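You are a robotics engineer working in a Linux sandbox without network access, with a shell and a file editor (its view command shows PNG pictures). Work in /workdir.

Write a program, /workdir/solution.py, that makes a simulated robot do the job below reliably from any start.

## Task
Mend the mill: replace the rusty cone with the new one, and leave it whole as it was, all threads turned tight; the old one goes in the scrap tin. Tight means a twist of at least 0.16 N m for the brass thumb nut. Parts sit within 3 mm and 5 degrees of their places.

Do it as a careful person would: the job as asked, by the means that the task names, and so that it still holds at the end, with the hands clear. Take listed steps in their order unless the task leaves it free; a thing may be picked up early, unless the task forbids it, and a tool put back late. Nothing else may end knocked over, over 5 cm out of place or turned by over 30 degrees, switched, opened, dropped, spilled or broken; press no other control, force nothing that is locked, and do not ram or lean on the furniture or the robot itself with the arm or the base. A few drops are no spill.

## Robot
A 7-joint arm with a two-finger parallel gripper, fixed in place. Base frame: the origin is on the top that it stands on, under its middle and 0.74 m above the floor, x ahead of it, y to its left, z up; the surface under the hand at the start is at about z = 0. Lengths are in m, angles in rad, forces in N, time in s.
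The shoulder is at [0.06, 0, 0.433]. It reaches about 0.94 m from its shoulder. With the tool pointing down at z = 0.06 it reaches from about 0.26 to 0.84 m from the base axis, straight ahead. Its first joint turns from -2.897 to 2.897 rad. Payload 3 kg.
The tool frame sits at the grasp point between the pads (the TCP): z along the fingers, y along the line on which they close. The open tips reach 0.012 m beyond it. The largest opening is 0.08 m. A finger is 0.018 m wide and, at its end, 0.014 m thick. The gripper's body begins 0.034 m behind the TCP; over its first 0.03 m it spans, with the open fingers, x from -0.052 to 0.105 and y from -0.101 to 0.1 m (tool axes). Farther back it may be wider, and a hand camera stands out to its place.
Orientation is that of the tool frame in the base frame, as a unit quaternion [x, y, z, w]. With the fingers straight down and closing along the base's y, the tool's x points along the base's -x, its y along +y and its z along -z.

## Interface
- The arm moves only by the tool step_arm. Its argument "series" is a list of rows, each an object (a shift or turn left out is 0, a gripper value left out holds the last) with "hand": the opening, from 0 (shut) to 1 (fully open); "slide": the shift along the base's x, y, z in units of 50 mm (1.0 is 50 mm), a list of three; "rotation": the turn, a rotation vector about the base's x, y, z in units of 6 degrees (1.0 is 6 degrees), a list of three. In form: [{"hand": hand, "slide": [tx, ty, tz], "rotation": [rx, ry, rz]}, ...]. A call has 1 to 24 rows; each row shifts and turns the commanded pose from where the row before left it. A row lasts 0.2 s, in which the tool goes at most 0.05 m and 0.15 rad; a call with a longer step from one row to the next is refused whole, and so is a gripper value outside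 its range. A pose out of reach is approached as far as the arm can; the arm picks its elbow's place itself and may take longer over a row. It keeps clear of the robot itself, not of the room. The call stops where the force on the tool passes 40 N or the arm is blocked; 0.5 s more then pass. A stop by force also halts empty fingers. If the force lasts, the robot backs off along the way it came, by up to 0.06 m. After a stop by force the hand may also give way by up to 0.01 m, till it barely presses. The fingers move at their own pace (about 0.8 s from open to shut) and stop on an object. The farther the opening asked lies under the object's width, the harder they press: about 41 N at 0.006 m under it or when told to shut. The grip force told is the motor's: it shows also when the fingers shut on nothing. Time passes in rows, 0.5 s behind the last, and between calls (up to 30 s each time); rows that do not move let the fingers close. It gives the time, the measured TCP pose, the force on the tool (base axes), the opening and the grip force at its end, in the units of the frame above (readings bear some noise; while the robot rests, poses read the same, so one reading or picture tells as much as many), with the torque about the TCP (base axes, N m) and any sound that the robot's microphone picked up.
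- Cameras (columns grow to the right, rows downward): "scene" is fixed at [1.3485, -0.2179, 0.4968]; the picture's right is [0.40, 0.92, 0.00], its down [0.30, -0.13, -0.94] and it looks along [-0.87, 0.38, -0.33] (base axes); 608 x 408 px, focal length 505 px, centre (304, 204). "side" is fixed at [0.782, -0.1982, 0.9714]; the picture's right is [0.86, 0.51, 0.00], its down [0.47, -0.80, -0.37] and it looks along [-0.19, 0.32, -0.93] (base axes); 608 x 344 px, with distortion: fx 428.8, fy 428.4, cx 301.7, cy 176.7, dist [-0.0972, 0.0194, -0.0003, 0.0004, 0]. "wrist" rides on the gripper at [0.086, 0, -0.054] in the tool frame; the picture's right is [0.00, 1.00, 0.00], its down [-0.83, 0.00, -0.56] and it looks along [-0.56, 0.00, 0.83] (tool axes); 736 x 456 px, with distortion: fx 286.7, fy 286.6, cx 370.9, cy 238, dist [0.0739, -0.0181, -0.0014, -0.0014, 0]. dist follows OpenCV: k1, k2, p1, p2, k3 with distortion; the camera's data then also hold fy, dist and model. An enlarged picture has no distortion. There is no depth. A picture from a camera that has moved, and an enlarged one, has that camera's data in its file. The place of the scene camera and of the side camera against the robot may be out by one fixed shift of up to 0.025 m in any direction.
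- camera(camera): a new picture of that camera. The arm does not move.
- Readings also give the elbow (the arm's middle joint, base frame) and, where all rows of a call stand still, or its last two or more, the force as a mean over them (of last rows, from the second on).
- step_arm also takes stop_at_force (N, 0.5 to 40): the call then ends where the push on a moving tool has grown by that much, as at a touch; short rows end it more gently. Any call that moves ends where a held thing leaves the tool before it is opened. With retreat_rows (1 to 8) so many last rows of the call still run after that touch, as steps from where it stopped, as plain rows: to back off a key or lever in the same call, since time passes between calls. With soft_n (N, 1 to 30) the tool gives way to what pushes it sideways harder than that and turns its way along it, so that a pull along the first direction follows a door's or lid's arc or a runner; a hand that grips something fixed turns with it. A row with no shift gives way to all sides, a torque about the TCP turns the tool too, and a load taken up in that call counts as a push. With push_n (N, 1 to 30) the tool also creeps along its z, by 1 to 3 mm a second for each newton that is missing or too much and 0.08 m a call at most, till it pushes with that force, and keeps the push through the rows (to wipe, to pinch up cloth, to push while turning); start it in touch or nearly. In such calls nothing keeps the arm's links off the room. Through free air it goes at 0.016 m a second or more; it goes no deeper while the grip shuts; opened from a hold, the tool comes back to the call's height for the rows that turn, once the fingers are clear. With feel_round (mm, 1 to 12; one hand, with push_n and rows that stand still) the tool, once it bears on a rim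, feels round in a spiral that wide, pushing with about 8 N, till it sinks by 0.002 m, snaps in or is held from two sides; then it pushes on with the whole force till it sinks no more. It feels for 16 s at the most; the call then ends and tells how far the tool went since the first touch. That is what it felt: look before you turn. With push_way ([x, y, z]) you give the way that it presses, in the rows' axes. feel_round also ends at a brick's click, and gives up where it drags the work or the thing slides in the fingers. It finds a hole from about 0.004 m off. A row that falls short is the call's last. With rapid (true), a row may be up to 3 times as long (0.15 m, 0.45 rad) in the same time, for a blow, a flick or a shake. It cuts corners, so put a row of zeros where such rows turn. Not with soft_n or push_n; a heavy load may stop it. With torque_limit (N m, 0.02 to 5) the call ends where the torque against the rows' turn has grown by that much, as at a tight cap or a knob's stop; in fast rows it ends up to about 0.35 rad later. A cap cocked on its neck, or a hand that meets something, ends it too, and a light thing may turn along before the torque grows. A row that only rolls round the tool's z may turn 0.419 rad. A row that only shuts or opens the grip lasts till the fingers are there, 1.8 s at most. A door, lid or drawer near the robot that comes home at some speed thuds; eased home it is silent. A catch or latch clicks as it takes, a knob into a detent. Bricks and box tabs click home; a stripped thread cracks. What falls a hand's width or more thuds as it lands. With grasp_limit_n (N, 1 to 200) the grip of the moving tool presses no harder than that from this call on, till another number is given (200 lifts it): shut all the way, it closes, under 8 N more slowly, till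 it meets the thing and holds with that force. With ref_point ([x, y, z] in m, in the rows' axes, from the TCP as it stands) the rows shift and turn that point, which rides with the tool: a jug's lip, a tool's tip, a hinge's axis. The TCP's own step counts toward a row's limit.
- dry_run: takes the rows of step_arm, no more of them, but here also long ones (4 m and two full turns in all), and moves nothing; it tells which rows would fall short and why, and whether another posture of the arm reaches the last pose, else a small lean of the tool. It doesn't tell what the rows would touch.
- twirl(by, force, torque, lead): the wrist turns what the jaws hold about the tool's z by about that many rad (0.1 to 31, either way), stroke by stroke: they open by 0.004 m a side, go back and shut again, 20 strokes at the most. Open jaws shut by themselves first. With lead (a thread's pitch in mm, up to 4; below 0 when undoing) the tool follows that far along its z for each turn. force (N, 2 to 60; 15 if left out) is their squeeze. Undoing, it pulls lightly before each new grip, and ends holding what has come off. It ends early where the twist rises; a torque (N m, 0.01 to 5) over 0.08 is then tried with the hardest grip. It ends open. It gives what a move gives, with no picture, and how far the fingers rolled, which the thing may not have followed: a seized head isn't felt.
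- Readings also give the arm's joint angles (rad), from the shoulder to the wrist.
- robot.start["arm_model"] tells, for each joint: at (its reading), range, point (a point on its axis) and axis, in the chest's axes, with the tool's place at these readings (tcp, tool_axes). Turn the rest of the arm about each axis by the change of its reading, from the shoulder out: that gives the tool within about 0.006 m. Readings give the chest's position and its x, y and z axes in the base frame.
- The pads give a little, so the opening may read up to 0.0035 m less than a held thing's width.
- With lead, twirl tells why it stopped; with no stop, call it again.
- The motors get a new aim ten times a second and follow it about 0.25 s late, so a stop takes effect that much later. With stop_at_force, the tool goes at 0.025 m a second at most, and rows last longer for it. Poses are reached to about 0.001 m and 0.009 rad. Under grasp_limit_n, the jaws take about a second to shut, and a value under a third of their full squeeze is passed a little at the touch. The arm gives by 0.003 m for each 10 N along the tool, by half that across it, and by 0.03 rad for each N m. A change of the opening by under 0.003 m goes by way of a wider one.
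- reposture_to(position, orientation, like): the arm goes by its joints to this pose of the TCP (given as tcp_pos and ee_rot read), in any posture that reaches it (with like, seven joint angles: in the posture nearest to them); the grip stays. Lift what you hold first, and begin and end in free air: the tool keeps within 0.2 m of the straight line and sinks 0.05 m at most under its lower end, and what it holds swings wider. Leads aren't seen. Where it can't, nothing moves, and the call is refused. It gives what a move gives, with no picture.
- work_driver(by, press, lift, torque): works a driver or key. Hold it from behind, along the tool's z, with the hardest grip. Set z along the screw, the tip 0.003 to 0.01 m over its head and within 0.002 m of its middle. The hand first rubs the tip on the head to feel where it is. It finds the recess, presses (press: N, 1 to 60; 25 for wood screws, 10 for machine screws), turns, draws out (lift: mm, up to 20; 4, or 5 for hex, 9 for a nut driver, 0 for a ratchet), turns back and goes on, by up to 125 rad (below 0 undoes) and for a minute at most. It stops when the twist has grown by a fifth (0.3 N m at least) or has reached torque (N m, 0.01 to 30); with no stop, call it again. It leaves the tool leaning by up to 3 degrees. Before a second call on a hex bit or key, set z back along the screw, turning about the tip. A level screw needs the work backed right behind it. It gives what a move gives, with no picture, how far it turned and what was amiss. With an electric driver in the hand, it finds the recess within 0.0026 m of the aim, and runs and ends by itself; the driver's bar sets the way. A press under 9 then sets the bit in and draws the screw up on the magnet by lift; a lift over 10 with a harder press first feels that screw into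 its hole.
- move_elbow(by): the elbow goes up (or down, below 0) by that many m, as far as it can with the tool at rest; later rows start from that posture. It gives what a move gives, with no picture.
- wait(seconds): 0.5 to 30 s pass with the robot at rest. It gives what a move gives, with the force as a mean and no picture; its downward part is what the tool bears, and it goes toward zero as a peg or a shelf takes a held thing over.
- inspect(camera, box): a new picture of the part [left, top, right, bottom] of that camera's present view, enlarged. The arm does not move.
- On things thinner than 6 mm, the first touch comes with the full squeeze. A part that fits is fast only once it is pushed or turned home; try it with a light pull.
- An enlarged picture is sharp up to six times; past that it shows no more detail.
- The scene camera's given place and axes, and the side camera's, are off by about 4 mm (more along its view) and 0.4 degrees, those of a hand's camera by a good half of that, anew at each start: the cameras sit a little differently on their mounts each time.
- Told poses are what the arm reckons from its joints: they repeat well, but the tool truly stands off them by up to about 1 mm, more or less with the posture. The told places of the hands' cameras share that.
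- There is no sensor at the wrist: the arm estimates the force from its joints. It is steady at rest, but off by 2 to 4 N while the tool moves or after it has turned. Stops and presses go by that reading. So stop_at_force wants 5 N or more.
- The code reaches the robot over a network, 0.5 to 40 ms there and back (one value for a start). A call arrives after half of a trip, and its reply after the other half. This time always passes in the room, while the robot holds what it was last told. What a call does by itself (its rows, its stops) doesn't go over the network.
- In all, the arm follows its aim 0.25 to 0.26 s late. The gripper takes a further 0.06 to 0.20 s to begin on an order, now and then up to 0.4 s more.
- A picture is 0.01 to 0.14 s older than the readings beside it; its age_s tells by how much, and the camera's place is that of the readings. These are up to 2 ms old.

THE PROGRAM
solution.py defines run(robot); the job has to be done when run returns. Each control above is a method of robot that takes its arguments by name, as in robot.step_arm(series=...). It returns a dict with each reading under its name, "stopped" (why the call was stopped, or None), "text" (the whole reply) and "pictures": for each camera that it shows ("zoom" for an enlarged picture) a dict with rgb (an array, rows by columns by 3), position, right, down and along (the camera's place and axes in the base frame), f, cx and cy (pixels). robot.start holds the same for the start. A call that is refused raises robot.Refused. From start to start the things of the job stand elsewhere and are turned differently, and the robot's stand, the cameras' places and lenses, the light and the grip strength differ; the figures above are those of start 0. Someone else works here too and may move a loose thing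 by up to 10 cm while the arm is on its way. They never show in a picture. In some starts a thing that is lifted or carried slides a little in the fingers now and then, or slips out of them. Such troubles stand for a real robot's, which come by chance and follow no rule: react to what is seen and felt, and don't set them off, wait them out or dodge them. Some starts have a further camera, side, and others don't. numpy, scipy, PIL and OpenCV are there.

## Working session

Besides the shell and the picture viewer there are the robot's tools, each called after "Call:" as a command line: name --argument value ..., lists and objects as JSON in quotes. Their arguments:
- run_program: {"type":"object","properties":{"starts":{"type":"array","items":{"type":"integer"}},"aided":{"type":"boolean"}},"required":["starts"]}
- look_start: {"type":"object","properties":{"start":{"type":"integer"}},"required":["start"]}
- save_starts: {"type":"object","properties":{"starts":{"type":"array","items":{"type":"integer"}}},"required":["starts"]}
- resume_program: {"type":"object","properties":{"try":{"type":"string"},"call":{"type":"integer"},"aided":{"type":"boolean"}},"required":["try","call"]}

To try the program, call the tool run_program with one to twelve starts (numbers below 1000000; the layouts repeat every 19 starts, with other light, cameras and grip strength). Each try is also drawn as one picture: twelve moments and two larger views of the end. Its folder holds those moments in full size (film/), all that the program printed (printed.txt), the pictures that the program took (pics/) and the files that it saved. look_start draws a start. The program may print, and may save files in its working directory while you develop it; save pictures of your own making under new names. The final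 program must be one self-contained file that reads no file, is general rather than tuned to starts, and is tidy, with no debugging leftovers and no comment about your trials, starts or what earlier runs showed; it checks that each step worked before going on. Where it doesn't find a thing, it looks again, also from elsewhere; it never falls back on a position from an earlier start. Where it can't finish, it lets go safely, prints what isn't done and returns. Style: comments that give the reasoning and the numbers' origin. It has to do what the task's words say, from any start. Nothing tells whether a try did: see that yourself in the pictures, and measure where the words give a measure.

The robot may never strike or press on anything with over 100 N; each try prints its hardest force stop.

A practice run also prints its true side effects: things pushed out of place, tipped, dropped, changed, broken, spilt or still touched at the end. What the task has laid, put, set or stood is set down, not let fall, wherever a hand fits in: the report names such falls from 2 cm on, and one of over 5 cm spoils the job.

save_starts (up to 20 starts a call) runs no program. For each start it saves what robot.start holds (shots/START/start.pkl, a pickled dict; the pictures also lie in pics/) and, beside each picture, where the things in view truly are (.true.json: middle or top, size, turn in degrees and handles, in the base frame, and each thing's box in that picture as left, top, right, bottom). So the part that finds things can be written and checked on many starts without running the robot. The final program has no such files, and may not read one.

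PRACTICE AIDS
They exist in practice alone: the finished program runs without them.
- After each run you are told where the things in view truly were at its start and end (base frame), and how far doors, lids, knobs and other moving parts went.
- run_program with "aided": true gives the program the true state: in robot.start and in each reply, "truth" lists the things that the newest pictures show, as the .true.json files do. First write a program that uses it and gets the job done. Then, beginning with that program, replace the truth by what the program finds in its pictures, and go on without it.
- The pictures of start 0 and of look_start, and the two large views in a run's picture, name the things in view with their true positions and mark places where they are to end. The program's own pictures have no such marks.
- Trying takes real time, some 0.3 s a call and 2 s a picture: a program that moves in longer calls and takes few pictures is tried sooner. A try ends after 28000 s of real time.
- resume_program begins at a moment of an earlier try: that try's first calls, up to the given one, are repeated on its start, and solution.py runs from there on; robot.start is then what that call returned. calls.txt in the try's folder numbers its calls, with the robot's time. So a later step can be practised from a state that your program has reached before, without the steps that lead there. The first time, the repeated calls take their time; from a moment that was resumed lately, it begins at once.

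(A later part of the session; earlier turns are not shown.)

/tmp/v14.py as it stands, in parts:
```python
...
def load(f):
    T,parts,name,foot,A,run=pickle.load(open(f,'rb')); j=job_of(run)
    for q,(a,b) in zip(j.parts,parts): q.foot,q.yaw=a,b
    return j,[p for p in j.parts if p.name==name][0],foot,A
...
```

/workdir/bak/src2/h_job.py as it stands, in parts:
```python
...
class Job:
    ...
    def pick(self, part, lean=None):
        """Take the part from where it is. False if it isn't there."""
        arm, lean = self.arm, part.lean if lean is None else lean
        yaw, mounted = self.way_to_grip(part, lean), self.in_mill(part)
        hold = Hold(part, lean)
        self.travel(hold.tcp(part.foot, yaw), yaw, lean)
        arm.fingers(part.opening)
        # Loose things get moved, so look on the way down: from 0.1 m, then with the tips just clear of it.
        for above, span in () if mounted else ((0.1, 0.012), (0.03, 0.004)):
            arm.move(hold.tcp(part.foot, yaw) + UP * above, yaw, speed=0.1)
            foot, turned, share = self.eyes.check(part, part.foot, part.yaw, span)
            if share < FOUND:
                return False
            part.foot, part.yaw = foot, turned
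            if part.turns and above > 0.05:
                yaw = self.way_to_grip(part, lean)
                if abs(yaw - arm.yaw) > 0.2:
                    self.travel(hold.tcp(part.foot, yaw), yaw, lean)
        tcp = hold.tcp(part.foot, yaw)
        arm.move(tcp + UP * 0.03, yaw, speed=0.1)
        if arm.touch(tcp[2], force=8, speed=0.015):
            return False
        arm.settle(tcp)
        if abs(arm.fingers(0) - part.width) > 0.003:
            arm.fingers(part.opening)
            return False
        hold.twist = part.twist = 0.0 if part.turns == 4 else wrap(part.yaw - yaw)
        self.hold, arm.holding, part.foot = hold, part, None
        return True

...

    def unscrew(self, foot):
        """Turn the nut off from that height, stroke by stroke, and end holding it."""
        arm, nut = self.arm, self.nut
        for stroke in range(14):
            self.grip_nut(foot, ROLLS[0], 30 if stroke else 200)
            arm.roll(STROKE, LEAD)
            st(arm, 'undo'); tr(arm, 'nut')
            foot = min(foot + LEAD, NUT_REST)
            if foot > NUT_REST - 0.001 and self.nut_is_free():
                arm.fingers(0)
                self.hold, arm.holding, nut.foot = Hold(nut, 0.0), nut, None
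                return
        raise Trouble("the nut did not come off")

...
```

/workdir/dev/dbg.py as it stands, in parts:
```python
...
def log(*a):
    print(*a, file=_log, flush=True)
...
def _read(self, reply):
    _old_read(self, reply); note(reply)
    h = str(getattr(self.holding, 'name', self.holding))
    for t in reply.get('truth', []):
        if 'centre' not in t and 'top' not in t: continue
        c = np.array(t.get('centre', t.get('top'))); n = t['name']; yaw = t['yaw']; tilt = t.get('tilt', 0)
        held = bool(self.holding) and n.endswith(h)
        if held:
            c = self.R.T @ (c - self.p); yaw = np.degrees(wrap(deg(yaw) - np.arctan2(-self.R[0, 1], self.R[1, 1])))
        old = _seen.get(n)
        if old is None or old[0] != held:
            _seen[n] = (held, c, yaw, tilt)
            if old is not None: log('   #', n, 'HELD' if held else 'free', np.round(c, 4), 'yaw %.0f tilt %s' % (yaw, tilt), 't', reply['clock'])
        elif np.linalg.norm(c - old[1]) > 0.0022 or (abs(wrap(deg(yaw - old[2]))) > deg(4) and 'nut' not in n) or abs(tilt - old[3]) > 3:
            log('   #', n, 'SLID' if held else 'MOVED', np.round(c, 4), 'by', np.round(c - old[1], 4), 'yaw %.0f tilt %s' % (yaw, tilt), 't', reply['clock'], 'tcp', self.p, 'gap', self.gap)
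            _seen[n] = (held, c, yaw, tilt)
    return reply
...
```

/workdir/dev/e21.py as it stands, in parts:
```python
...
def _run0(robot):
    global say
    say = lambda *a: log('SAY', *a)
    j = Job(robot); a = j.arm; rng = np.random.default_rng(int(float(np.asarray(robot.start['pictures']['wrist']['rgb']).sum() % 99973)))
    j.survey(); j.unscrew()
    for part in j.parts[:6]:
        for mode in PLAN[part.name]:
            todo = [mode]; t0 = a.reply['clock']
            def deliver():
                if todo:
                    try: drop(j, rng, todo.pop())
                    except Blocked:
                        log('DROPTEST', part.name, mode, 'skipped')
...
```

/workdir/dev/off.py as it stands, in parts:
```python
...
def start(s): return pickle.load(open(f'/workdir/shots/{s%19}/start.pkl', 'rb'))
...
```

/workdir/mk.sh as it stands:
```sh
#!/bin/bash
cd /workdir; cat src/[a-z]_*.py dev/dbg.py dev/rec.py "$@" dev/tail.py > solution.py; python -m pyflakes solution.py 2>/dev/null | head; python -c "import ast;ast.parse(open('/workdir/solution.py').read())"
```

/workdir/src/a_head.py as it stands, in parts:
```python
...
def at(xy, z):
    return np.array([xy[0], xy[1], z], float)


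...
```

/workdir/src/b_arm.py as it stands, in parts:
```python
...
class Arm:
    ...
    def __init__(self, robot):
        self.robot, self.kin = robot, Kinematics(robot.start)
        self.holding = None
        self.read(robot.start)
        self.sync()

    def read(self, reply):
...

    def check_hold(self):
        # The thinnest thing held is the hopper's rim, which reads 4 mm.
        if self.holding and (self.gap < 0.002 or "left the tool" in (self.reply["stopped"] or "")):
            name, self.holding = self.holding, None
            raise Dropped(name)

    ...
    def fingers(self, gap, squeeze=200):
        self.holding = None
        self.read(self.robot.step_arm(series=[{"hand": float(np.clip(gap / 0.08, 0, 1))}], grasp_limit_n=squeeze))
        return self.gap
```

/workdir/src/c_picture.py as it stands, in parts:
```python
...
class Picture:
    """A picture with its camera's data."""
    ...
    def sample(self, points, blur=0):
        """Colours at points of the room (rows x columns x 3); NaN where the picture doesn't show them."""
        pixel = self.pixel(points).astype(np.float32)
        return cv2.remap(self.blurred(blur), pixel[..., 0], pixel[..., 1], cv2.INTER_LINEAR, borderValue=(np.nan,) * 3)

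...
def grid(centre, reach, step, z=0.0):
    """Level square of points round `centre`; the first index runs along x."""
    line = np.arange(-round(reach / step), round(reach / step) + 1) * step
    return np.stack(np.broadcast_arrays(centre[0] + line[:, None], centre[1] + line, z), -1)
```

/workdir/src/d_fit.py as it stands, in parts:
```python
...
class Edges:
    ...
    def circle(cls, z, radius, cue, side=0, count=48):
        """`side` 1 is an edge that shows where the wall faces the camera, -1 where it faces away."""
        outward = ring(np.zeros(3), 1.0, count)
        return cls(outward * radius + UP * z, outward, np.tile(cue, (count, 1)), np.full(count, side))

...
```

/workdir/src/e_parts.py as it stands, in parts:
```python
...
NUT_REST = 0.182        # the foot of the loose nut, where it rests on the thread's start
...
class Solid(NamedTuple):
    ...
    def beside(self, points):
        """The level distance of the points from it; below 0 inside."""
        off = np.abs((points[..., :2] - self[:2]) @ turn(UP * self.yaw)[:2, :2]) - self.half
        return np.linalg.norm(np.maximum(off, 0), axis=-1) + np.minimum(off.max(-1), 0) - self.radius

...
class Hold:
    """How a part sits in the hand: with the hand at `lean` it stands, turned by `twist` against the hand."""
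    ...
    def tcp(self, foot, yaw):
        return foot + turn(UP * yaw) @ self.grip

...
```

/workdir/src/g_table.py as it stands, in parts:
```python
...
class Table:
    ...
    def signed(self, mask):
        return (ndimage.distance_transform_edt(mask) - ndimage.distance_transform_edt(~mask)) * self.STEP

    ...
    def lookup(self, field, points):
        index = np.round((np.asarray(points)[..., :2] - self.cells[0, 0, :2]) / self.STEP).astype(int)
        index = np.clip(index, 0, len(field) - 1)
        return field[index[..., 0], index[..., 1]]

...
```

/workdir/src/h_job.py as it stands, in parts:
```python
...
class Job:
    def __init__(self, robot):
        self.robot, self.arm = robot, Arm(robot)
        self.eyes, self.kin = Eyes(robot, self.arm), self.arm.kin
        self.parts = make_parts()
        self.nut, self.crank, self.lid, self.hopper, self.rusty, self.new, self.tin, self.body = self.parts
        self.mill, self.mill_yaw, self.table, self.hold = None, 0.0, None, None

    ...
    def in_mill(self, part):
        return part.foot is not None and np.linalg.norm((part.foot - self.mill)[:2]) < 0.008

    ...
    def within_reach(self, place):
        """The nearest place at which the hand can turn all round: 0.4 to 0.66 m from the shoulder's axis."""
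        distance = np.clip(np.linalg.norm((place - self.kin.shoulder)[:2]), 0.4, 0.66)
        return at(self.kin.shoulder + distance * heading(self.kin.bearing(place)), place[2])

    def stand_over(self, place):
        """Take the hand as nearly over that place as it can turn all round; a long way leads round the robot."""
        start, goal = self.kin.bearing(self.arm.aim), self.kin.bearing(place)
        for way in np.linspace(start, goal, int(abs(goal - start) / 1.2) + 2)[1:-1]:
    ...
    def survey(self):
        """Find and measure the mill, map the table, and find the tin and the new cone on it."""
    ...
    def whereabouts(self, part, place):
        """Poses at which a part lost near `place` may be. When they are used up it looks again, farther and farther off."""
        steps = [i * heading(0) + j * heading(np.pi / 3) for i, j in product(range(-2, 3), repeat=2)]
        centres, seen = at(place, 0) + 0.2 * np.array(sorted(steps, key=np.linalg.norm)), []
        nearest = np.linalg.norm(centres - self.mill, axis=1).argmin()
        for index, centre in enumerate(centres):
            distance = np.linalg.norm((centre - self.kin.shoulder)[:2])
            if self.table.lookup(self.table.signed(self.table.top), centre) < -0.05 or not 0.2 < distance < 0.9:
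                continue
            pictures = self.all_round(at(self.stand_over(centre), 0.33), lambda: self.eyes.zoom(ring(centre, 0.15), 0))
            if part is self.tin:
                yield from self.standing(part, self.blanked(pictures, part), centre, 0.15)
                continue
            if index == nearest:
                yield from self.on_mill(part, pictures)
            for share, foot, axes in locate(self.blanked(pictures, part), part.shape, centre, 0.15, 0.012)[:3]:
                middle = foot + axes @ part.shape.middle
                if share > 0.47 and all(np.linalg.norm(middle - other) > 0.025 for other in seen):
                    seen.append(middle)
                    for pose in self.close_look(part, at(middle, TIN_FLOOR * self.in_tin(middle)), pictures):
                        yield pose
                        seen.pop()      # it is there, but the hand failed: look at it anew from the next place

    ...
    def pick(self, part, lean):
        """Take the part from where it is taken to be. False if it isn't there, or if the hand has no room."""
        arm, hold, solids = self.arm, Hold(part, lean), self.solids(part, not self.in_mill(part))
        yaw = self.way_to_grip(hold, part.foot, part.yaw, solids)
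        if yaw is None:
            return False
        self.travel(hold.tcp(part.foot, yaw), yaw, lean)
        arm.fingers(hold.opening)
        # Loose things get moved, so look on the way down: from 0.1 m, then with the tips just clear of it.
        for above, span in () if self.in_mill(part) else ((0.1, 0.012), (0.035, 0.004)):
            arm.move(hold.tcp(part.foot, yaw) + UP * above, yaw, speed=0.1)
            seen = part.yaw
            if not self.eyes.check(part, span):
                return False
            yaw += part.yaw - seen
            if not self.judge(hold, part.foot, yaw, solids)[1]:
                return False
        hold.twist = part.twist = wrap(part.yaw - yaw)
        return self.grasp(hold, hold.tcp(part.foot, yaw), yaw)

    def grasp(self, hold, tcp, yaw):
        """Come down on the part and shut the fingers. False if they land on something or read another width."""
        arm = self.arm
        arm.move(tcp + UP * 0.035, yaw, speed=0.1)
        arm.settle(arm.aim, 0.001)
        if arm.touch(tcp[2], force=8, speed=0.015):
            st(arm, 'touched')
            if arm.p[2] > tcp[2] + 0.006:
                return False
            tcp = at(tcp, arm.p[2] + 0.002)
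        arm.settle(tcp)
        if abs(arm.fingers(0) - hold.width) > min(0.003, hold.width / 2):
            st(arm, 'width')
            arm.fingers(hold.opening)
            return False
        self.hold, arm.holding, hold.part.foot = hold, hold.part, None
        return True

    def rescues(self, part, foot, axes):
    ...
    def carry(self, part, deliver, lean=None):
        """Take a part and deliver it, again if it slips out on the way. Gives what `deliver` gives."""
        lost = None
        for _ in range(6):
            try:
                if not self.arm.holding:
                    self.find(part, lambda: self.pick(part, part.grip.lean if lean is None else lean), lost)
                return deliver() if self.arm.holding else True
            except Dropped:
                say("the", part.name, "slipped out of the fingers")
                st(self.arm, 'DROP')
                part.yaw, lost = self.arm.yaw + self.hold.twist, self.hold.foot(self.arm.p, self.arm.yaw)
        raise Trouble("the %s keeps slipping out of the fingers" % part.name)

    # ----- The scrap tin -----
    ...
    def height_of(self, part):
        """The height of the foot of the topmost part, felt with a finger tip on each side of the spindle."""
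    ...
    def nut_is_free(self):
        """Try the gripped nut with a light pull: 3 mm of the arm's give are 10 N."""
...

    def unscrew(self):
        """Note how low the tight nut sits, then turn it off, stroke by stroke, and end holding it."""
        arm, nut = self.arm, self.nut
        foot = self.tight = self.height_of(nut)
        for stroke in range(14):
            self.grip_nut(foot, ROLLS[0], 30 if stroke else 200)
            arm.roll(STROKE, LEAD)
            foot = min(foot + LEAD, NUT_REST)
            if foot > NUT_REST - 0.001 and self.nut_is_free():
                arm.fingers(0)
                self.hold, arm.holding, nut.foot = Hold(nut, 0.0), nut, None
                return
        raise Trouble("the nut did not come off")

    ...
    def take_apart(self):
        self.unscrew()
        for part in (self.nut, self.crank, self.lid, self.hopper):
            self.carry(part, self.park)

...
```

View /tmp/m19.png

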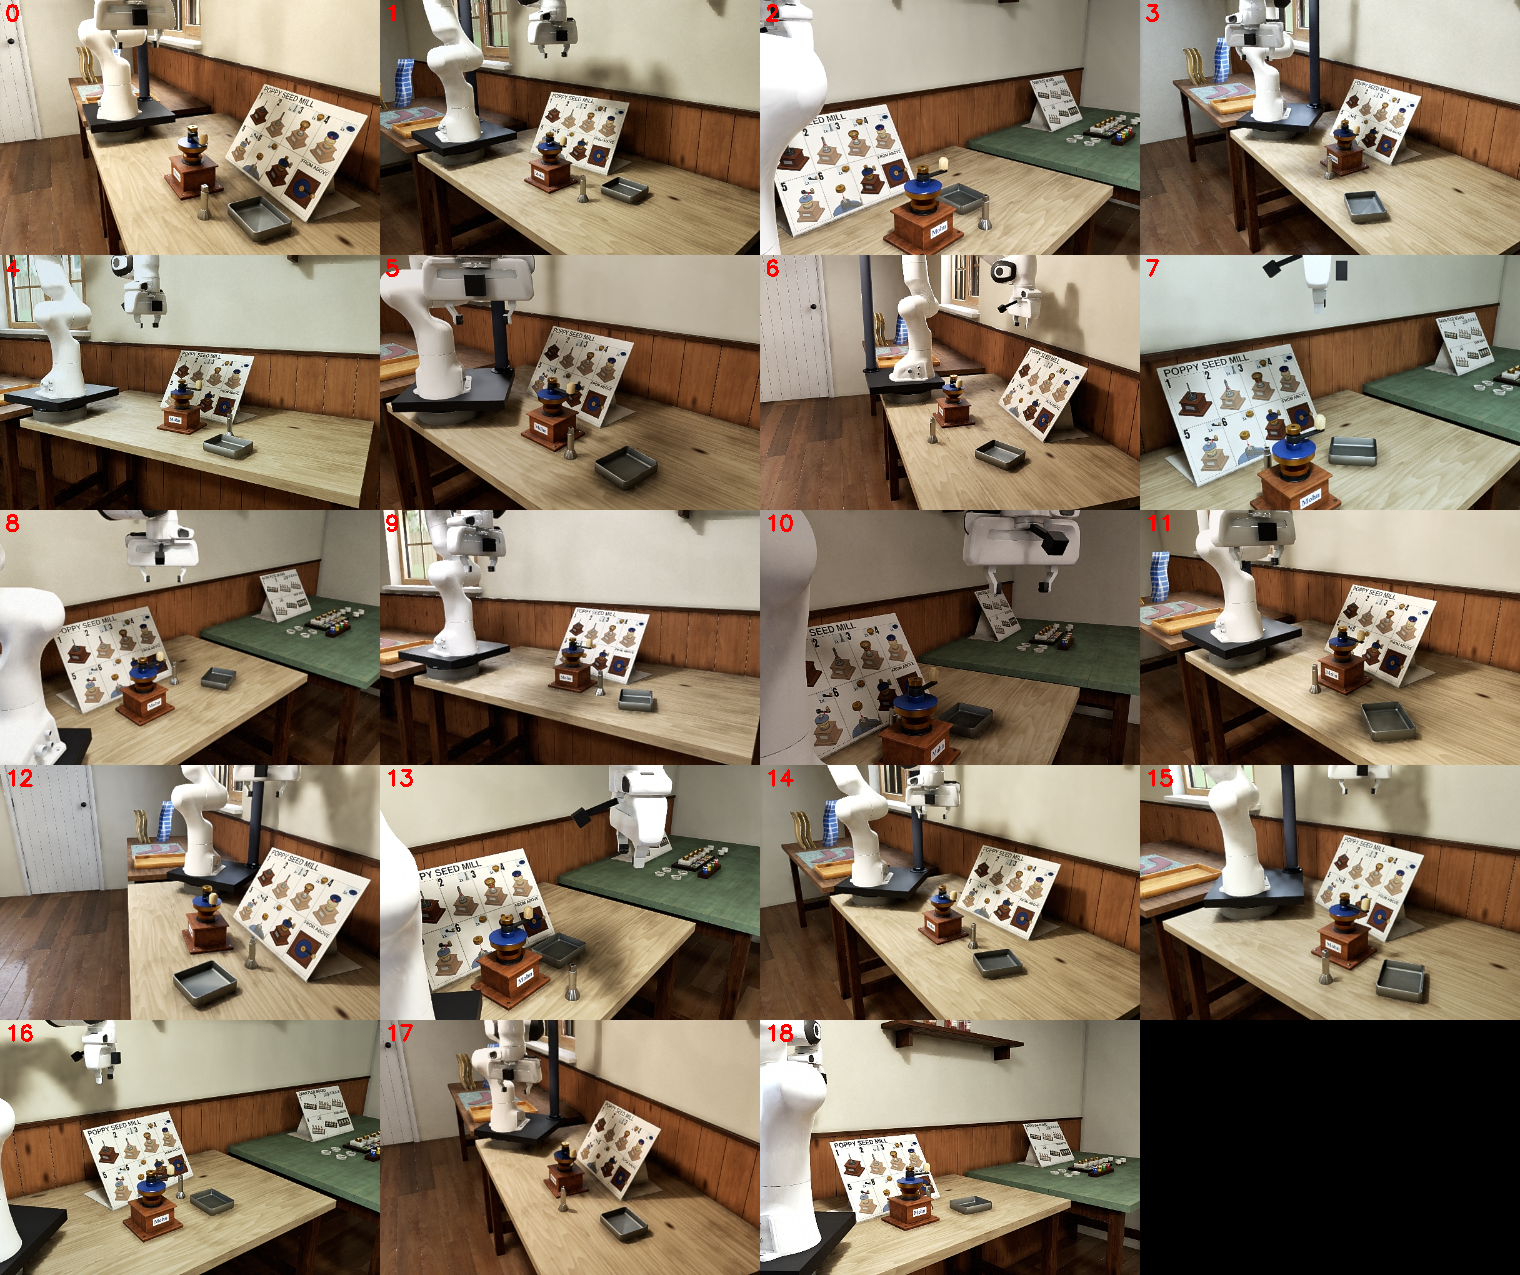

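```bash
cd /workdir && python - <<'E'
import cv2, numpy as np, glob, pickle
ims=[]
for f in sorted(glob.glob('runs/042_start*/survey.pkl')):
    d=pickle.load(open(f,'rb')); t=d['table']
    im=np.zeros(t['bare'].shape+(3,),np.uint8)
    im[t['floor']]=(40,40,140); im[t['top']]=(90,90,90); im[t['bare']]=(120,200,220)
    im[(t['air']<0)&t['top']]=(200,80,80)
    for r in (0.2,0.3,0.4,0.5): im[np.abs(t['distance']-r)<0.0025]=(255,255,255)
    im=cv2.resize(im,(330,330),interpolation=cv2.INTER_NEAREST)
    b=(-d['mill'][:2]+0.55)/1.1*330; cv2.circle(im,(int(b[1]),int(b[0])),12,(0,255,0),2)
    cv2.putText(im,f.split('/')[1][9:],(5,20),0,0.7,(0,255,255),2); ims.append(im)
cv2.imwrite('/tmp/m12.png',np.vstack([np.hstack(ims[i*4:i*4+4]) for i in range(3)]))
E
```

```text
(no output)
```

View /tmp/m12.png

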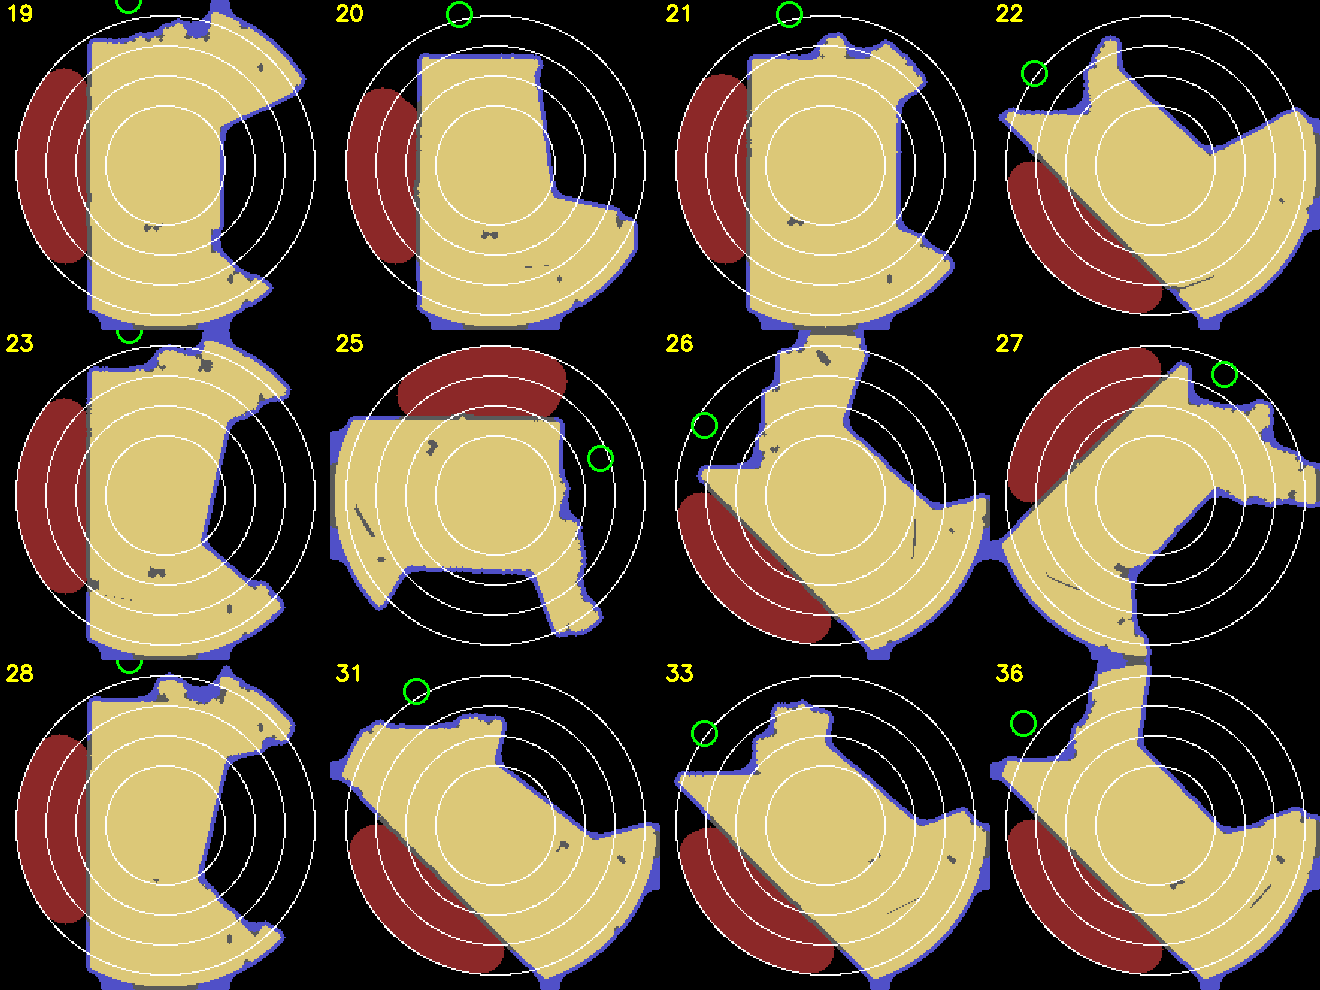

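```bash
cd /workdir && cat src/c_picture.py | sed -n 1,65p; python - <<'E'
import sys,pickle,json,glob,cv2,numpy as np
src=''.join(open(f).read() for f in sorted(glob.glob('src/[a-c]_*.py'))); exec(src)
ims=[]
for s in (4,9,14):
    st=pickle.load(open(f'shots/{s}/start.pkl','rb')); p=Picture(st['pictures']['scene'])
    tr=json.load(open(f'shots/{s}/pics/000_scene.true.json')); tr=tr if isinstance(tr,list) else tr.get('things',tr)
    m=[t for t in tr if 'lid' in t['name']][0]; c=np.array(m.get('centre',m.get('middle'))); c[2]=0
    g=grid(c,0.8,0.004) if 'grid' in globals() else None
    xs=np.arange(-0.8,0.8,0.004); g=np.stack(np.meshgrid(xs,xs,[0],indexing='ij'),-1)[:,:,0]+c
    im=np.nan_to_num(p.sample(g,1.0)).astype(np.uint8)[...,::-1].copy()
    for r in (0.3,0.4,0.5,0.6): cv2.circle(im,(200,200),int(r/0.004),(255,255,0),1)
    ims.append(im)
cv2.imwrite('/tmp/o.png',np.hstack(ims))
E
```

```text
# ---------------------------------------------------------------------------------------------
# Pictures
# ---------------------------------------------------------------------------------------------

class Picture:
    """A picture with its camera's data."""

    def __init__(self, data):
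        self.rgb = np.asarray(data["rgb"])[:, :, :3].astype(np.float32)
        self.position = np.array(data["position"], float)
        self.axes = np.array([data["right"], data["down"], data["along"]], float).T
        self.focal = np.array([data["f"], data.get("fy", data["f"])], float)
        self.centre = np.array([data["cx"], data["cy"]], float)
        self.dist = np.array(data.get("dist", np.zeros(5)), float)
        self.size = np.array(self.rgb.shape[1::-1])
        self.told, self.blurs = (self.position, self.axes), {0: self.rgb}

    def correct(self, error):
        """Put the camera off its told pose by a shift and a turn in its own axes."""
        position, axes = self.told
        self.position, self.axes = position + axes @ error[:3], axes @ turn(error[3:])
        return self

    def blurred(self, width):
        if width not in self.blurs:
            self.blurs[width] = cv2.GaussianBlur(self.rgb, (0, 0), width)
        return self.blurs[width]

    def pixel(self, points):
        """Where points of the room show; far outside the picture for those the lens can't see."""
        local = (np.asarray(points, float) - self.position) @ self.axes
        depth = np.maximum(local[..., 2], 1e-6)
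        x, y = np.clip(local[..., 0] / depth, -9, 9), np.clip(local[..., 1] / depth, -9, 9)
        k1, k2, p1, p2, k3 = self.dist
        r2 = x * x + y * y
        k = 1 + r2 * (k1 + r2 * (k2 + r2 * k3))
        bent = np.stack([x * k + 2 * p1 * x * y + p2 * (r2 + 2 * x * x),
                         y * k + 2 * p2 * x * y + p1 * (r2 + 2 * y * y)], -1)
        return np.where((r2 < 2.5)[..., None], bent * self.focal + self.centre, -1e4)

    def sample(self, points, blur=0):
        """Colours at points of the room (rows x columns x 3); NaN where the picture doesn't show them."""
        pixel = self.pixel(points).astype(np.float32)
        return cv2.remap(self.blurred(blur), pixel[..., 0], pixel[..., 1], cv2.INTER_LINEAR, borderValue=(np.nan,) * 3)

    def blank(self, points):
        """Forget the part of the picture that the convex body spanned by `points` hides."""
        pixel = self.pixel(points)
        pixel = pixel[pixel[:, 0] > -1e4]
        if len(pixel) > 2:
            cv2.fillConvexPoly(self.rgb, cv2.convexHull(np.round(pixel).astype(np.int32)), (np.nan,) * 3)
        self.blurs = {0: self.rgb}


def ring(centre, radius, count=24):
    angle = np.arange(count) * 2 * np.pi / count
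    return np.asarray(centre) + radius * np.stack([np.cos(angle), np.sin(angle), 0 * angle], -1)


def grid(centre, reach, step, z=0.0):
    """Level square of points round `centre`; the first index runs along x."""
    line = np.arange(-round(reach / step), round(reach / step) + 1) * step
    return np.stack(np.broadcast_arrays(centre[0] + line[:, None], centre[1] + line, z), -1)
```

View /tmp/o.png

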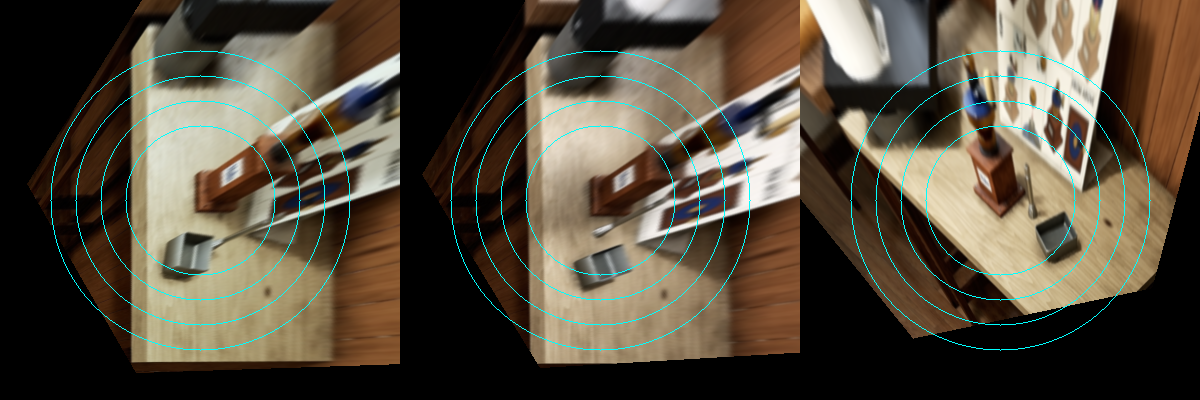

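```bash
cd /workdir && cp -r src bak/src5 && cat /tmp/ed.py && python - <<'E'
exec(open('/tmp/ed.py').read())
import re
def rep(f,a,b):
    s=open(f).read(); assert s.count(a)==1,(f,a,s.count(a)); open(f,'w').write(s.replace(a,b))
rep('src/b_arm.py','''        self.holding = None
        self.read(robot.start)''','''        self.holding, self.least_gap = None, 0.0
        self.read(robot.start)''')
rep('src/b_arm.py','''    def check_hold(self):
        # The thinnest thing held is the hopper's rim, which reads 4 mm.
        if self.holding and (self.gap < 0.002 or''','''    def take(self, part):
        """The fingers hold the part. It may slide to a thinner place, but under 0.01 m they have the spindle or nothing."""
        self.holding, self.least_gap = part, min(0.01, self.gap / 2 + 0.002 * (self.gap > 0.01))

    def check_hold(self):
        if self.holding and (self.gap < self.least_gap or''')
rep('src/b_arm.py','min(0.01, self.gap / 2 + 0.002 * (self.gap > 0.01))','min(0.01, 0.6 * self.gap)')
rep('src/h_job.py','''        self.hold, arm.holding, hold.part.foot = hold, hold.part, None
        return True
''','''        self.take(hold)
        return True

    def take(self, hold):
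        self.hold, hold.part.foot = hold, None
        self.arm.take(hold.part)
''')
rep('src/h_job.py','''                self.hold, arm.holding, nut.foot = Hold(nut, 0.0), nut, None
                return
''','''                self.take(Hold(nut, 0.0))
                return
''')
rep('src/h_job.py','''    def unscrew(self):
        """Note how low the tight nut sits, then turn it off, stroke by stroke, and end holding it."""
        arm, nut = self.arm, self.nut
        foot = self.tight = self.height_of(nut)
''','''    def unscrew(self, foot):
        """Turn off the nut, whose foot is at that height, stroke by stroke, and end holding it."""
        arm, nut = self.arm, self.nut
''')
rep('src/h_job.py','''        self.unscrew()
        for part''','''        self.tight = self.height_of(self.nut)
        self.unscrew(self.tight)
        for part''')
rep('src/h_job.py','''        arm, hold, solids = self.arm, Hold(part, lean), self.solids(part, not self.in_mill(part))
''','''        arm, hold, mounted = self.arm, Hold(part, lean), self.in_mill(part)
        solids = self.solids(part, not mounted)
''')
rep('src/h_job.py','for above, span in () if self.in_mill(part) else','for above, span in () if mounted else')
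rep('src/h_job.py','''        return self.grasp(hold, hold.tcp(part.foot, yaw), yaw)

''','''        if not self.grasp(hold, hold.tcp(part.foot, yaw), yaw):
            return False
        if mounted and part is self.nut and not self.nut_is_free():     # resting on the spindle, it can catch the thread
            self.unscrew(NUT_REST)
        return True

''')
rep('src/h_job.py','''                part.yaw, lost = self.arm.yaw + self.hold.twist, self.hold.foot(self.arm.p, self.arm.yaw)
''','''                part.yaw, lost = self.arm.yaw + self.hold.twist, self.hold.foot(self.arm.p, self.arm.yaw)
                self.arm.fingers(self.hold.opening)
''')
rep('src/h_job.py','''        """The nearest place at which the hand can turn all round: 0.4 to 0.66 m from the shoulder's axis."""
''','''        """The nearest place at which the hand can turn all round: 0.4 to 0.66 m from the shoulder's axis.

        It also stays within 0.34 m of the mill: the camera sweeps 0.13 m more, and the wall may be only 0.5 m off.
        """
        off = at(place - self.mill, 0)
        place = place - off * (1 - 0.34 / max(np.linalg.norm(off), 0.34))
''')
rep('src/h_job.py','''            if self.table.lookup(self.table.signed(self.table.top), centre) < -0.05 or not 0.2 < distance < 0.9:
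''','''            if (self.table.lookup(self.table.signed(self.table.top), centre) < -0.05 or not 0.2 < distance < 0.9
                    or np.linalg.norm(centre - self.mill) > 0.5):
''')
rep('src/h_job.py','self.mill, self.mill_yaw, self.table, self.hold = None, 0.0, None, None','self.mill, self.mill_yaw, self.views, self.table, self.hold, self.tight = None, 0.0, [], None, None, None')
rep('dev/dbg.py','''    h = str(getattr(self.holding''','''    if reply.get('stopped') and 'changed by' not in reply['stopped'] and 'torque' not in reply['stopped']:
        log('   STOP', reply['stopped'][:150], '| tcp', self.p, 't', reply['clock'], 'gap', self.gap, 'in', ' '.join(f.name for f in traceback.extract_stack()[-8:-1]))
    h = str(getattr(self.holding''')
rep('dev/e21.py','j.survey(); j.unscrew()','j.survey(); j.tight = j.height_of(j.nut); j.unscrew(j.tight)')
E
./mk.sh; cat dev/sum.py
```

```text
def sub(f,a,b,n=1):
    f='/workdir/src/'+f+'.py' if '/' not in f else f
    s=open(f).read(); assert a in s,(f,a); open(f,'w').write(s.replace(a,b,n))
def between(f,a,b,new):
    f='/workdir/src/%s.py'%f; s=open(f).read(); i=s.index(a); k=s.index(b,i); open(f,'w').write(s[:i]+new+s[k:])
import sys,glob,re
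for r in sorted(glob.glob('/workdir/runs/%s_start*'%sys.argv[1]),key=lambda r:int(r.split('start')[-1])):
    L=open(r+'/log.txt').read().split('\n'); pat=sys.argv[2] if len(sys.argv)>2 else 'SLID|MOVED|DROP|CHEAT|Error'
    print('==',r.split('/')[-1],[l for l in L if l.startswith('real')], open(r+'/printed.txt').read().strip().replace('\n',' | ')[:200])
    for l in L:
        if re.search(pat,l) and not ('thumb nut MOVED' in l and ' 0.003]' in l.replace('-0.003',' 0.003') or 'thumb nut MOVED' in l and '0.19' in l): print('  ',re.sub(r' +',' ',l)[:int(sys.argv[3]) if len(sys.argv)>3 else 150])
```

```bash
cd /workdir && sed -i 's/min(0.01, 0.6 \* self.gap)/min(0.01, 0.55 * self.gap)/' src/b_arm.py && ./mk.sh && grep -n "least_gap" src/b_arm.py
```

```text
68:        self.holding, self.least_gap = None, 0.0
109:        self.holding, self.least_gap = part, min(0.01, 0.55 * self.gap)
112:        if self.holding and (self.gap < self.least_gap or "left the tool" in (self.reply["stopped"] or "")):
```

Call:
run_program --starts '[57,58,59,60,61,62,63,64,65,66,67,68]' --aided true

```text
start 57: the program ran to its end; ended at 232 s after 148 calls; force stops 0; side effects: none; picture: runs/043_start57/film.png
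truly, at the start (base frame, m): new cone middle [0.715, 0.081, 0.045], turned -3.0 degrees; brass hopper middle [0.55, 0.12, 0.117], turned 0.0 degrees; hopper lid middle [0.55, 0.12, 0.146], turned 0.0 degrees; mill crank middle [0.585, 0.12, 0.176], turned 0.0 degrees; brass thumb nut middle [0.55, 0.12, 0.182], turned 0.0 degrees; scrap top [0.792, 0.193, 0.004], turned 0.0 degrees
truly, at the end (base frame, m): new cone middle [0.715, 0.081, 0.045], turned -3.0 degrees; brass hopper middle [0.55, 0.12, 0.117], turned 0.0 degrees; hopper lid middle [0.55, 0.12, 0.146], turned 0.0 degrees; mill crank middle [0.585, 0.12, 0.176], turned 0.0 degrees; brass thumb nut middle [0.55, 0.12, 0.182], turned 0.0 degrees; scrap top [0.792, 0.193, 0.004], turned 0.0 degrees; scrap tin middle [0.792, 0.193, 0.015], turned 0.0 degrees; poppy mill leaflet middle [0.635, 0.398, 0.133], turned 0.0 degrees
looking for the tin
Stopped: the tin was not found in a pose in which it can be taken. Not done: finding the mill, the tin and the new cone; taking off the nut, the crank, the lid and the hopper; putting the rusty cone in the tin; fitting the new cone, the hopper, the lid and the crank; screwing the nut on; tightening the nut.

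start 58: the program ran to its end; ended at 654 s after 371 calls; force stops 0; side effects: none; picture: runs/043_start58/film.png
truly, at the start (base frame, m): new cone middle [0.686, 0.104, 0.045], turned 143.0 degrees; brass hopper middle [0.5, 0.12, 0.117], turned 0.0 degrees; hopper lid middle [0.5, 0.12, 0.146], turned 0.0 degrees; mill crank middle [0.535, 0.12, 0.176], turned 0.0 degrees; brass thumb nut middle [0.5, 0.12, 0.182], turned 0.0 degrees; scrap top [0.748, 0.241, 0.004], turned 4.0 degrees
truly, at the end (base frame, m): new cone middle [0.5, 0.12, 0.128], turned 90.0 degrees; brass hopper middle [0.5, 0.119, 0.117], turned 2.0 degrees; hopper lid middle [0.5, 0.12, 0.146], turned 0.0 degrees; mill crank middle [0.535, 0.12, 0.176], turned 0.0 degrees; brass thumb nut middle [0.5, 0.12, 0.182], turned -180.0 degrees; rusty cone middle [0.748, 0.239, 0.049], turned -80.0 degrees; scrap top [0.748, 0.241, 0.004], turned 4.0 degrees; poppy mill leaflet middle [0.383, 0.38, 0.133], turned 8.0 degrees; scrap tin middle [0.748, 0.241, 0.015], turned 4.0 degrees
The mill is mended, its nut is tight, and the rusty cone is in the tin.

start 59: the program ran to its end; ended at 659 s after 367 calls; force stops 0; side effects: none; picture: runs/043_start59/film.png
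truly, at the start (base frame, m): new cone middle [0.648, 0.04, 0.045], turned 80.0 degrees; brass hopper middle [0.5, 0.12, 0.117], turned 0.0 degrees; hopper lid middle [0.5, 0.12, 0.146], turned 0.0 degrees; mill crank middle [0.535, 0.12, 0.176], turned 0.0 degrees; brass thumb nut middle [0.5, 0.12, 0.182], turned 0.0 degrees; scrap top [0.711, 0.179, 0.004], turned 83.0 degrees; poppy mill leaflet middle [0.496, 0.46, 0.133], turned -1.0 degrees
truly, at the end (base frame, m): new cone middle [0.5, 0.12, 0.128], turned 90.0 degrees; brass hopper middle [0.5, 0.12, 0.117], turned 6.0 degrees; hopper lid middle [0.5, 0.12, 0.146], turned 0.0 degrees; mill crank middle [0.535, 0.12, 0.176], turned 0.0 degrees; brass thumb nut middle [0.5, 0.12, 0.182], turned -180.0 degrees; rusty cone middle [0.71, 0.178, 0.049], turned -179.0 degrees; scrap top [0.711, 0.179, 0.004], turned 83.0 degrees; scrap tin middle [0.711, 0.179, 0.015], turned 83.0 degrees; poppy mill leaflet middle [0.496, 0.46, 0.133], turned -1.0 degrees
The mill is mended, its nut is tight, and the rusty cone is in the tin.

start 60: the program ran to its end; ended at 1154 s after 612 calls; force stops 0; side effects: none; picture: runs/043_start60/film.png
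truly, at the start (base frame, m): new cone middle [0.415, 0.364, 0.045], turned -175.0 degrees; brass hopper middle [0.304, 0.403, 0.117], turned 45.0 degrees; hopper lid middle [0.304, 0.403, 0.146], turned 45.0 degrees; mill crank middle [0.329, 0.428, 0.176], turned 45.0 degrees; brass thumb nut middle [0.304, 0.403, 0.182], turned 45.0 degrees; scrap top [0.607, 0.516, 0.004], turned 21.0 degrees; poppy mill leaflet middle [0.055, 0.497, 0.133], turned 47.0 degrees
truly, at the end (base frame, m): new cone middle [0.304, 0.403, 0.128], turned -135.0 degrees; brass hopper middle [0.304, 0.403, 0.117], turned 49.0 degrees; hopper lid middle [0.304, 0.403, 0.146], turned 45.0 degrees; mill crank middle [0.329, 0.428, 0.176], turned 45.0 degrees; brass thumb nut middle [0.304, 0.403, 0.182], turned -134.0 degrees; rusty cone middle [0.609, 0.515, 0.049], turned 3.0 degrees; scrap top [0.607, 0.516, 0.004], turned 21.0 degrees; poppy mill leaflet middle [0.055, 0.497, 0.133], turned 47.0 degrees
the crank slipped out of the fingers
looking for the crank
the crank slipped out of the fingers
looking for the crank
the crank slipped out of the fingers
looking for the crank
the crank did not seat
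looking for the crank
The mill is mended, its nut is tight, and the rusty cone is in the tin.

start 61: the program ran to its end; ended at 648 s after 365 calls; force stops 0; side effects: none; picture: runs/043_start61/film.png
truly, at the start (base frame, m): new cone middle [0.759, 0.1, 0.045], turned -29.0 degrees; brass hopper middle [0.55, 0.12, 0.117], turned 0.0 degrees; hopper lid middle [0.55, 0.12, 0.146], turned 0.0 degrees; mill crank middle [0.585, 0.12, 0.176], turned 0.0 degrees; brass thumb nut middle [0.55, 0.12, 0.182], turned 0.0 degrees; scrap top [0.804, -0.015, 0.004], turned -9.0 degrees; poppy mill leaflet middle [0.525, 0.379, 0.133], turned -13.0 degrees
truly, at the end (base frame, m): new cone middle [0.55, 0.119, 0.128], turned 0.0 degrees; brass hopper middle [0.55, 0.12, 0.117], turned 1.0 degrees; hopper lid middle [0.55, 0.12, 0.146], turned 0.0 degrees; mill crank middle [0.585, 0.12, 0.176], turned 0.0 degrees; brass thumb nut middle [0.55, 0.12, 0.182], turned -179.0 degrees; rusty cone middle [0.804, -0.017, 0.049], turned 165.0 degrees; scrap top [0.804, -0.015, 0.004], turned -9.0 degrees; poppy mill leaflet middle [0.525, 0.379, 0.133], turned -13.0 degrees; scrap tin middle [0.804, -0.015, 0.015], turned -9.0 degrees
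looking for the tin
The mill is mended, its nut is tight, and the rusty cone is in the tin.

start 62: the program ran to its end; ended at 803 s after 446 calls; force stops 0; side effects: none; picture: runs/043_start62/film.png
truly, at the start (base frame, m): new cone middle [0.319, 0.415, 0.045], turned -80.0 degrees; brass hopper middle [0.198, 0.368, 0.117], turned 45.0 degrees; hopper lid middle [0.198, 0.368, 0.146], turned 45.0 degrees; mill crank middle [0.223, 0.393, 0.176], turned 45.0 degrees; brass thumb nut middle [0.198, 0.368, 0.182], turned 45.0 degrees; scrap top [0.399, 0.552, 0.004], turned -55.0 degrees
truly, at the end (base frame, m): new cone middle [0.198, 0.367, 0.128], turned -45.0 degrees; brass hopper middle [0.198, 0.367, 0.117], turned 71.0 degrees; hopper lid middle [0.198, 0.367, 0.146], turned 45.0 degrees; mill crank middle [0.222, 0.393, 0.176], turned 45.0 degrees; brass thumb nut middle [0.198, 0.368, 0.182], turned -138.0 degrees; rusty cone middle [0.397, 0.55, 0.049], turned -140.0 degrees; scrap top [0.399, 0.552, 0.004], turned -55.0 degrees; poppy mill leaflet middle [-0.061, 0.467, 0.133], turned 38.0 degrees; scrap tin middle [0.399, 0.552, 0.015], turned -55.0 degrees
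the hopper slipped out of the fingers
looking for the hopper
the rusty cone slipped out of the fingers
looking for the rusty cone
the hopper slipped out of the fingers
looking for the hopper
The mill is mended, its nut is tight, and the rusty cone is in the tin.

start 63: the program ran to its end; ended at 669 s after 374 calls; force stops 0; side effects: none; picture: runs/043_start63/film.png
truly, at the start (base frame, m): new cone middle [-0.01, -0.521, 0.045], turned -85.0 degrees; brass hopper middle [0.12, -0.35, 0.117], turned -90.0 degrees; hopper lid middle [0.12, -0.35, 0.146], turned -90.0 degrees; mill crank middle [0.12, -0.385, 0.176], turned -90.0 degrees; brass thumb nut middle [0.12, -0.35, 0.182], turned -90.0 degrees; scrap top [0.168, -0.705, 0.004], turned -59.0 degrees; poppy mill leaflet middle [0.466, -0.438, 0.133], turned -92.0 degrees
truly, at the end (base frame, m): new cone middle [0.12, -0.35, 0.128], turned -180.0 degrees; brass hopper middle [0.12, -0.35, 0.117], turned -89.0 degrees; hopper lid middle [0.12, -0.35, 0.146], turned -90.0 degrees; mill crank middle [0.12, -0.385, 0.176], turned -90.0 degrees; brass thumb nut middle [0.12, -0.35, 0.182], turned -30.0 degrees; rusty cone middle [0.169, -0.703, 0.049], turned 86.0 degrees; scrap top [0.168, -0.705, 0.004], turned -59.0 degrees; poppy mill leaflet middle [0.466, -0.438, 0.133], turned -92.0 degrees
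The mill is mended, its nut is tight, and the rusty cone is in the tin.

start 64: the program ran to its end; ended at 864 s after 456 calls; force stops 0; side effects: none; picture: runs/043_start64/film.png
truly, at the start (base frame, m): new cone middle [0.155, 0.497, 0.045], turned -72.0 degrees; brass hopper middle [0.233, 0.403, 0.117], turned 45.0 degrees; hopper lid middle [0.233, 0.403, 0.146], turned 45.0 degrees; mill crank middle [0.258, 0.428, 0.176], turned 45.0 degrees; brass thumb nut middle [0.233, 0.403, 0.182], turned 45.0 degrees; scrap top [0.367, 0.623, 0.004], turned 176.0 degrees
truly, at the end (base frame, m): new cone middle [0.233, 0.403, 0.128], turned 45.0 degrees; brass hopper middle [0.234, 0.403, 0.117], turned 73.0 degrees; hopper lid middle [0.233, 0.403, 0.146], turned 45.0 degrees; mill crank middle [0.258, 0.428, 0.176], turned 45.0 degrees; brass thumb nut middle [0.233, 0.403, 0.182], turned -135.0 degrees; rusty cone middle [0.364, 0.622, 0.049], turned -130.0 degrees; scrap top [0.367, 0.623, 0.004], turned 176.0 degrees; poppy mill leaflet middle [0.064, 0.68, 0.133], turned 48.0 degrees; scrap tin middle [0.367, 0.623, 0.015], turned 176.0 degrees
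the new cone slipped out of the fingers
looking for the new cone
looking for the hopper
The mill is mended, its nut is tight, and the rusty cone is in the tin.

start 65: the program ran to its end; ended at 654 s after 368 calls; force stops 0; side effects: none; picture: runs/043_start65/film.png
truly, at the start (base frame, m): new cone middle [0.606, -0.322, 0.045], turned 109.0 degrees; brass hopper middle [0.403, -0.233, 0.117], turned -45.0 degrees; hopper lid middle [0.403, -0.233, 0.146], turned -45.0 degrees; mill crank middle [0.428, -0.258, 0.176], turned -45.0 degrees; brass thumb nut middle [0.403, -0.233, 0.182], turned -45.0 degrees; scrap top [0.616, -0.498, 0.004], turned -23.0 degrees; poppy mill leaflet middle [0.594, -0.103, 0.133], turned -43.0 degrees
truly, at the end (base frame, m): new cone middle [0.403, -0.233, 0.128], turned 45.0 degrees; brass hopper middle [0.403, -0.233, 0.117], turned -44.0 degrees; hopper lid middle [0.403, -0.234, 0.146], turned -45.0 degrees; mill crank middle [0.428, -0.258, 0.176], turned -45.0 degrees; brass thumb nut middle [0.403, -0.233, 0.182], turned 16.0 degrees; rusty cone middle [0.613, -0.495, 0.049], turned 124.0 degrees; scrap top [0.616, -0.498, 0.004], turned -23.0 degrees; poppy mill leaflet middle [0.594, -0.103, 0.133], turned -43.0 degrees
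The mill is mended, its nut is tight, and the rusty cone is in the tin.

start 66: the program ran to its end; ended at 664 s after 398 calls; force stops 0; side effects: none; picture: runs/043_start66/film.png
truly, at the start (base frame, m): new cone middle [0.689, 0.082, 0.045], turned 46.0 degrees; brass hopper middle [0.55, 0.12, 0.117], turned 0.0 degrees; hopper lid middle [0.55, 0.12, 0.146], turned 0.0 degrees; mill crank middle [0.585, 0.12, 0.176], turned 0.0 degrees; brass thumb nut middle [0.55, 0.12, 0.182], turned 0.0 degrees; scrap top [0.835, 0.056, 0.004], turned -71.0 degrees; poppy mill leaflet middle [0.55, 0.369, 0.133], turned -14.0 degrees
truly, at the end (base frame, m): new cone middle [0.55, 0.12, 0.128], turned 0.0 degrees; brass hopper middle [0.55, 0.119, 0.117], turned 1.0 degrees; hopper lid middle [0.55, 0.12, 0.146], turned 0.0 degrees; mill crank middle [0.585, 0.12, 0.176], turned 0.0 degrees; brass thumb nut middle [0.55, 0.12, 0.182], turned -179.0 degrees; rusty cone middle [0.813, 0.053, 0.049], turned -2.0 degrees; scrap top [0.835, 0.056, 0.004], turned -71.0 degrees; poppy mill leaflet middle [0.55, 0.369, 0.133], turned -14.0 degrees; scrap tin middle [0.835, 0.056, 0.015], turned -71.0 degrees
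Stopped: the nut did not come tight. Not done: tightening the nut.

start 67: the program ran to its end; ended at 827 s after 466 calls; force stops 0; side effects: none; picture: runs/043_start67/film.png
truly, at the start (base frame, m): new cone middle [0.431, -0.2, 0.045], turned -54.0 degrees; brass hopper middle [0.332, -0.233, 0.117], turned -45.0 degrees; hopper lid middle [0.332, -0.233, 0.146], turned -45.0 degrees; mill crank middle [0.357, -0.258, 0.176], turned -45.0 degrees; brass thumb nut middle [0.332, -0.233, 0.182], turned -45.0 degrees; scrap top [0.47, -0.395, 0.004], turned 133.0 degrees; poppy mill leaflet middle [0.594, -0.127, 0.133], turned -53.0 degrees
truly, at the end (base frame, m): new cone middle [0.332, -0.234, 0.128], turned -134.0 degrees; brass hopper middle [0.332, -0.233, 0.117], turned -44.0 degrees; hopper lid middle [0.333, -0.234, 0.146], turned -45.0 degrees; mill crank middle [0.357, -0.258, 0.176], turned -44.0 degrees; brass thumb nut middle [0.332, -0.233, 0.182], turned 16.0 degrees; rusty cone middle [0.471, -0.393, 0.049], turned 122.0 degrees; scrap top [0.47, -0.395, 0.004], turned 133.0 degrees; poppy mill leaflet middle [0.594, -0.127, 0.133], turned -53.0 degrees; scrap tin middle [0.47, -0.395, 0.015], turned 133.0 degrees
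the crank did not seat
The mill is mended, its nut is tight, and the rusty cone is in the tin.

start 68: the program ran to its end; ended at 785 s after 441 calls; force stops 0; side effects: none; picture: runs/043_start68/film.png
truly, at the start (base frame, m): new cone middle [0.432, 0.011, 0.045], turned -58.0 degrees; brass hopper middle [0.45, 0.12, 0.117], turned 0.0 degrees; hopper lid middle [0.45, 0.12, 0.146], turned 0.0 degrees; mill crank middle [0.485, 0.12, 0.176], turned 0.0 degrees; brass thumb nut middle [0.45, 0.12, 0.182], turned 0.0 degrees; scrap top [0.698, 0.007, 0.004], turned -39.0 degrees; poppy mill leaflet middle [0.431, 0.338, 0.133], turned -12.0 degrees; scrap tin middle [0.698, 0.007, 0.015], turned -39.0 degrees
truly, at the end (base frame, m): new cone middle [0.45, 0.12, 0.128], turned -90.0 degrees; brass hopper middle [0.449, 0.119, 0.117], turned 1.0 degrees; hopper lid middle [0.45, 0.12, 0.146], turned 0.0 degrees; mill crank middle [0.485, 0.12, 0.176], turned 0.0 degrees; brass thumb nut middle [0.45, 0.12, 0.182], turned 29.0 degrees; rusty cone middle [0.696, 0.007, 0.049], turned 77.0 degrees; scrap top [0.698, 0.007, 0.004], turned -39.0 degrees; poppy mill leaflet middle [0.431, 0.338, 0.133], turned -12.0 degrees; scrap tin middle [0.698, 0.007, 0.015], turned -39.0 degrees
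the crank slipped out of the fingers
looking for the crank
the nut slipped out of the fingers
looking for the nut
The mill is mended, its nut is tight, and the rusty cone is in the tin.
```

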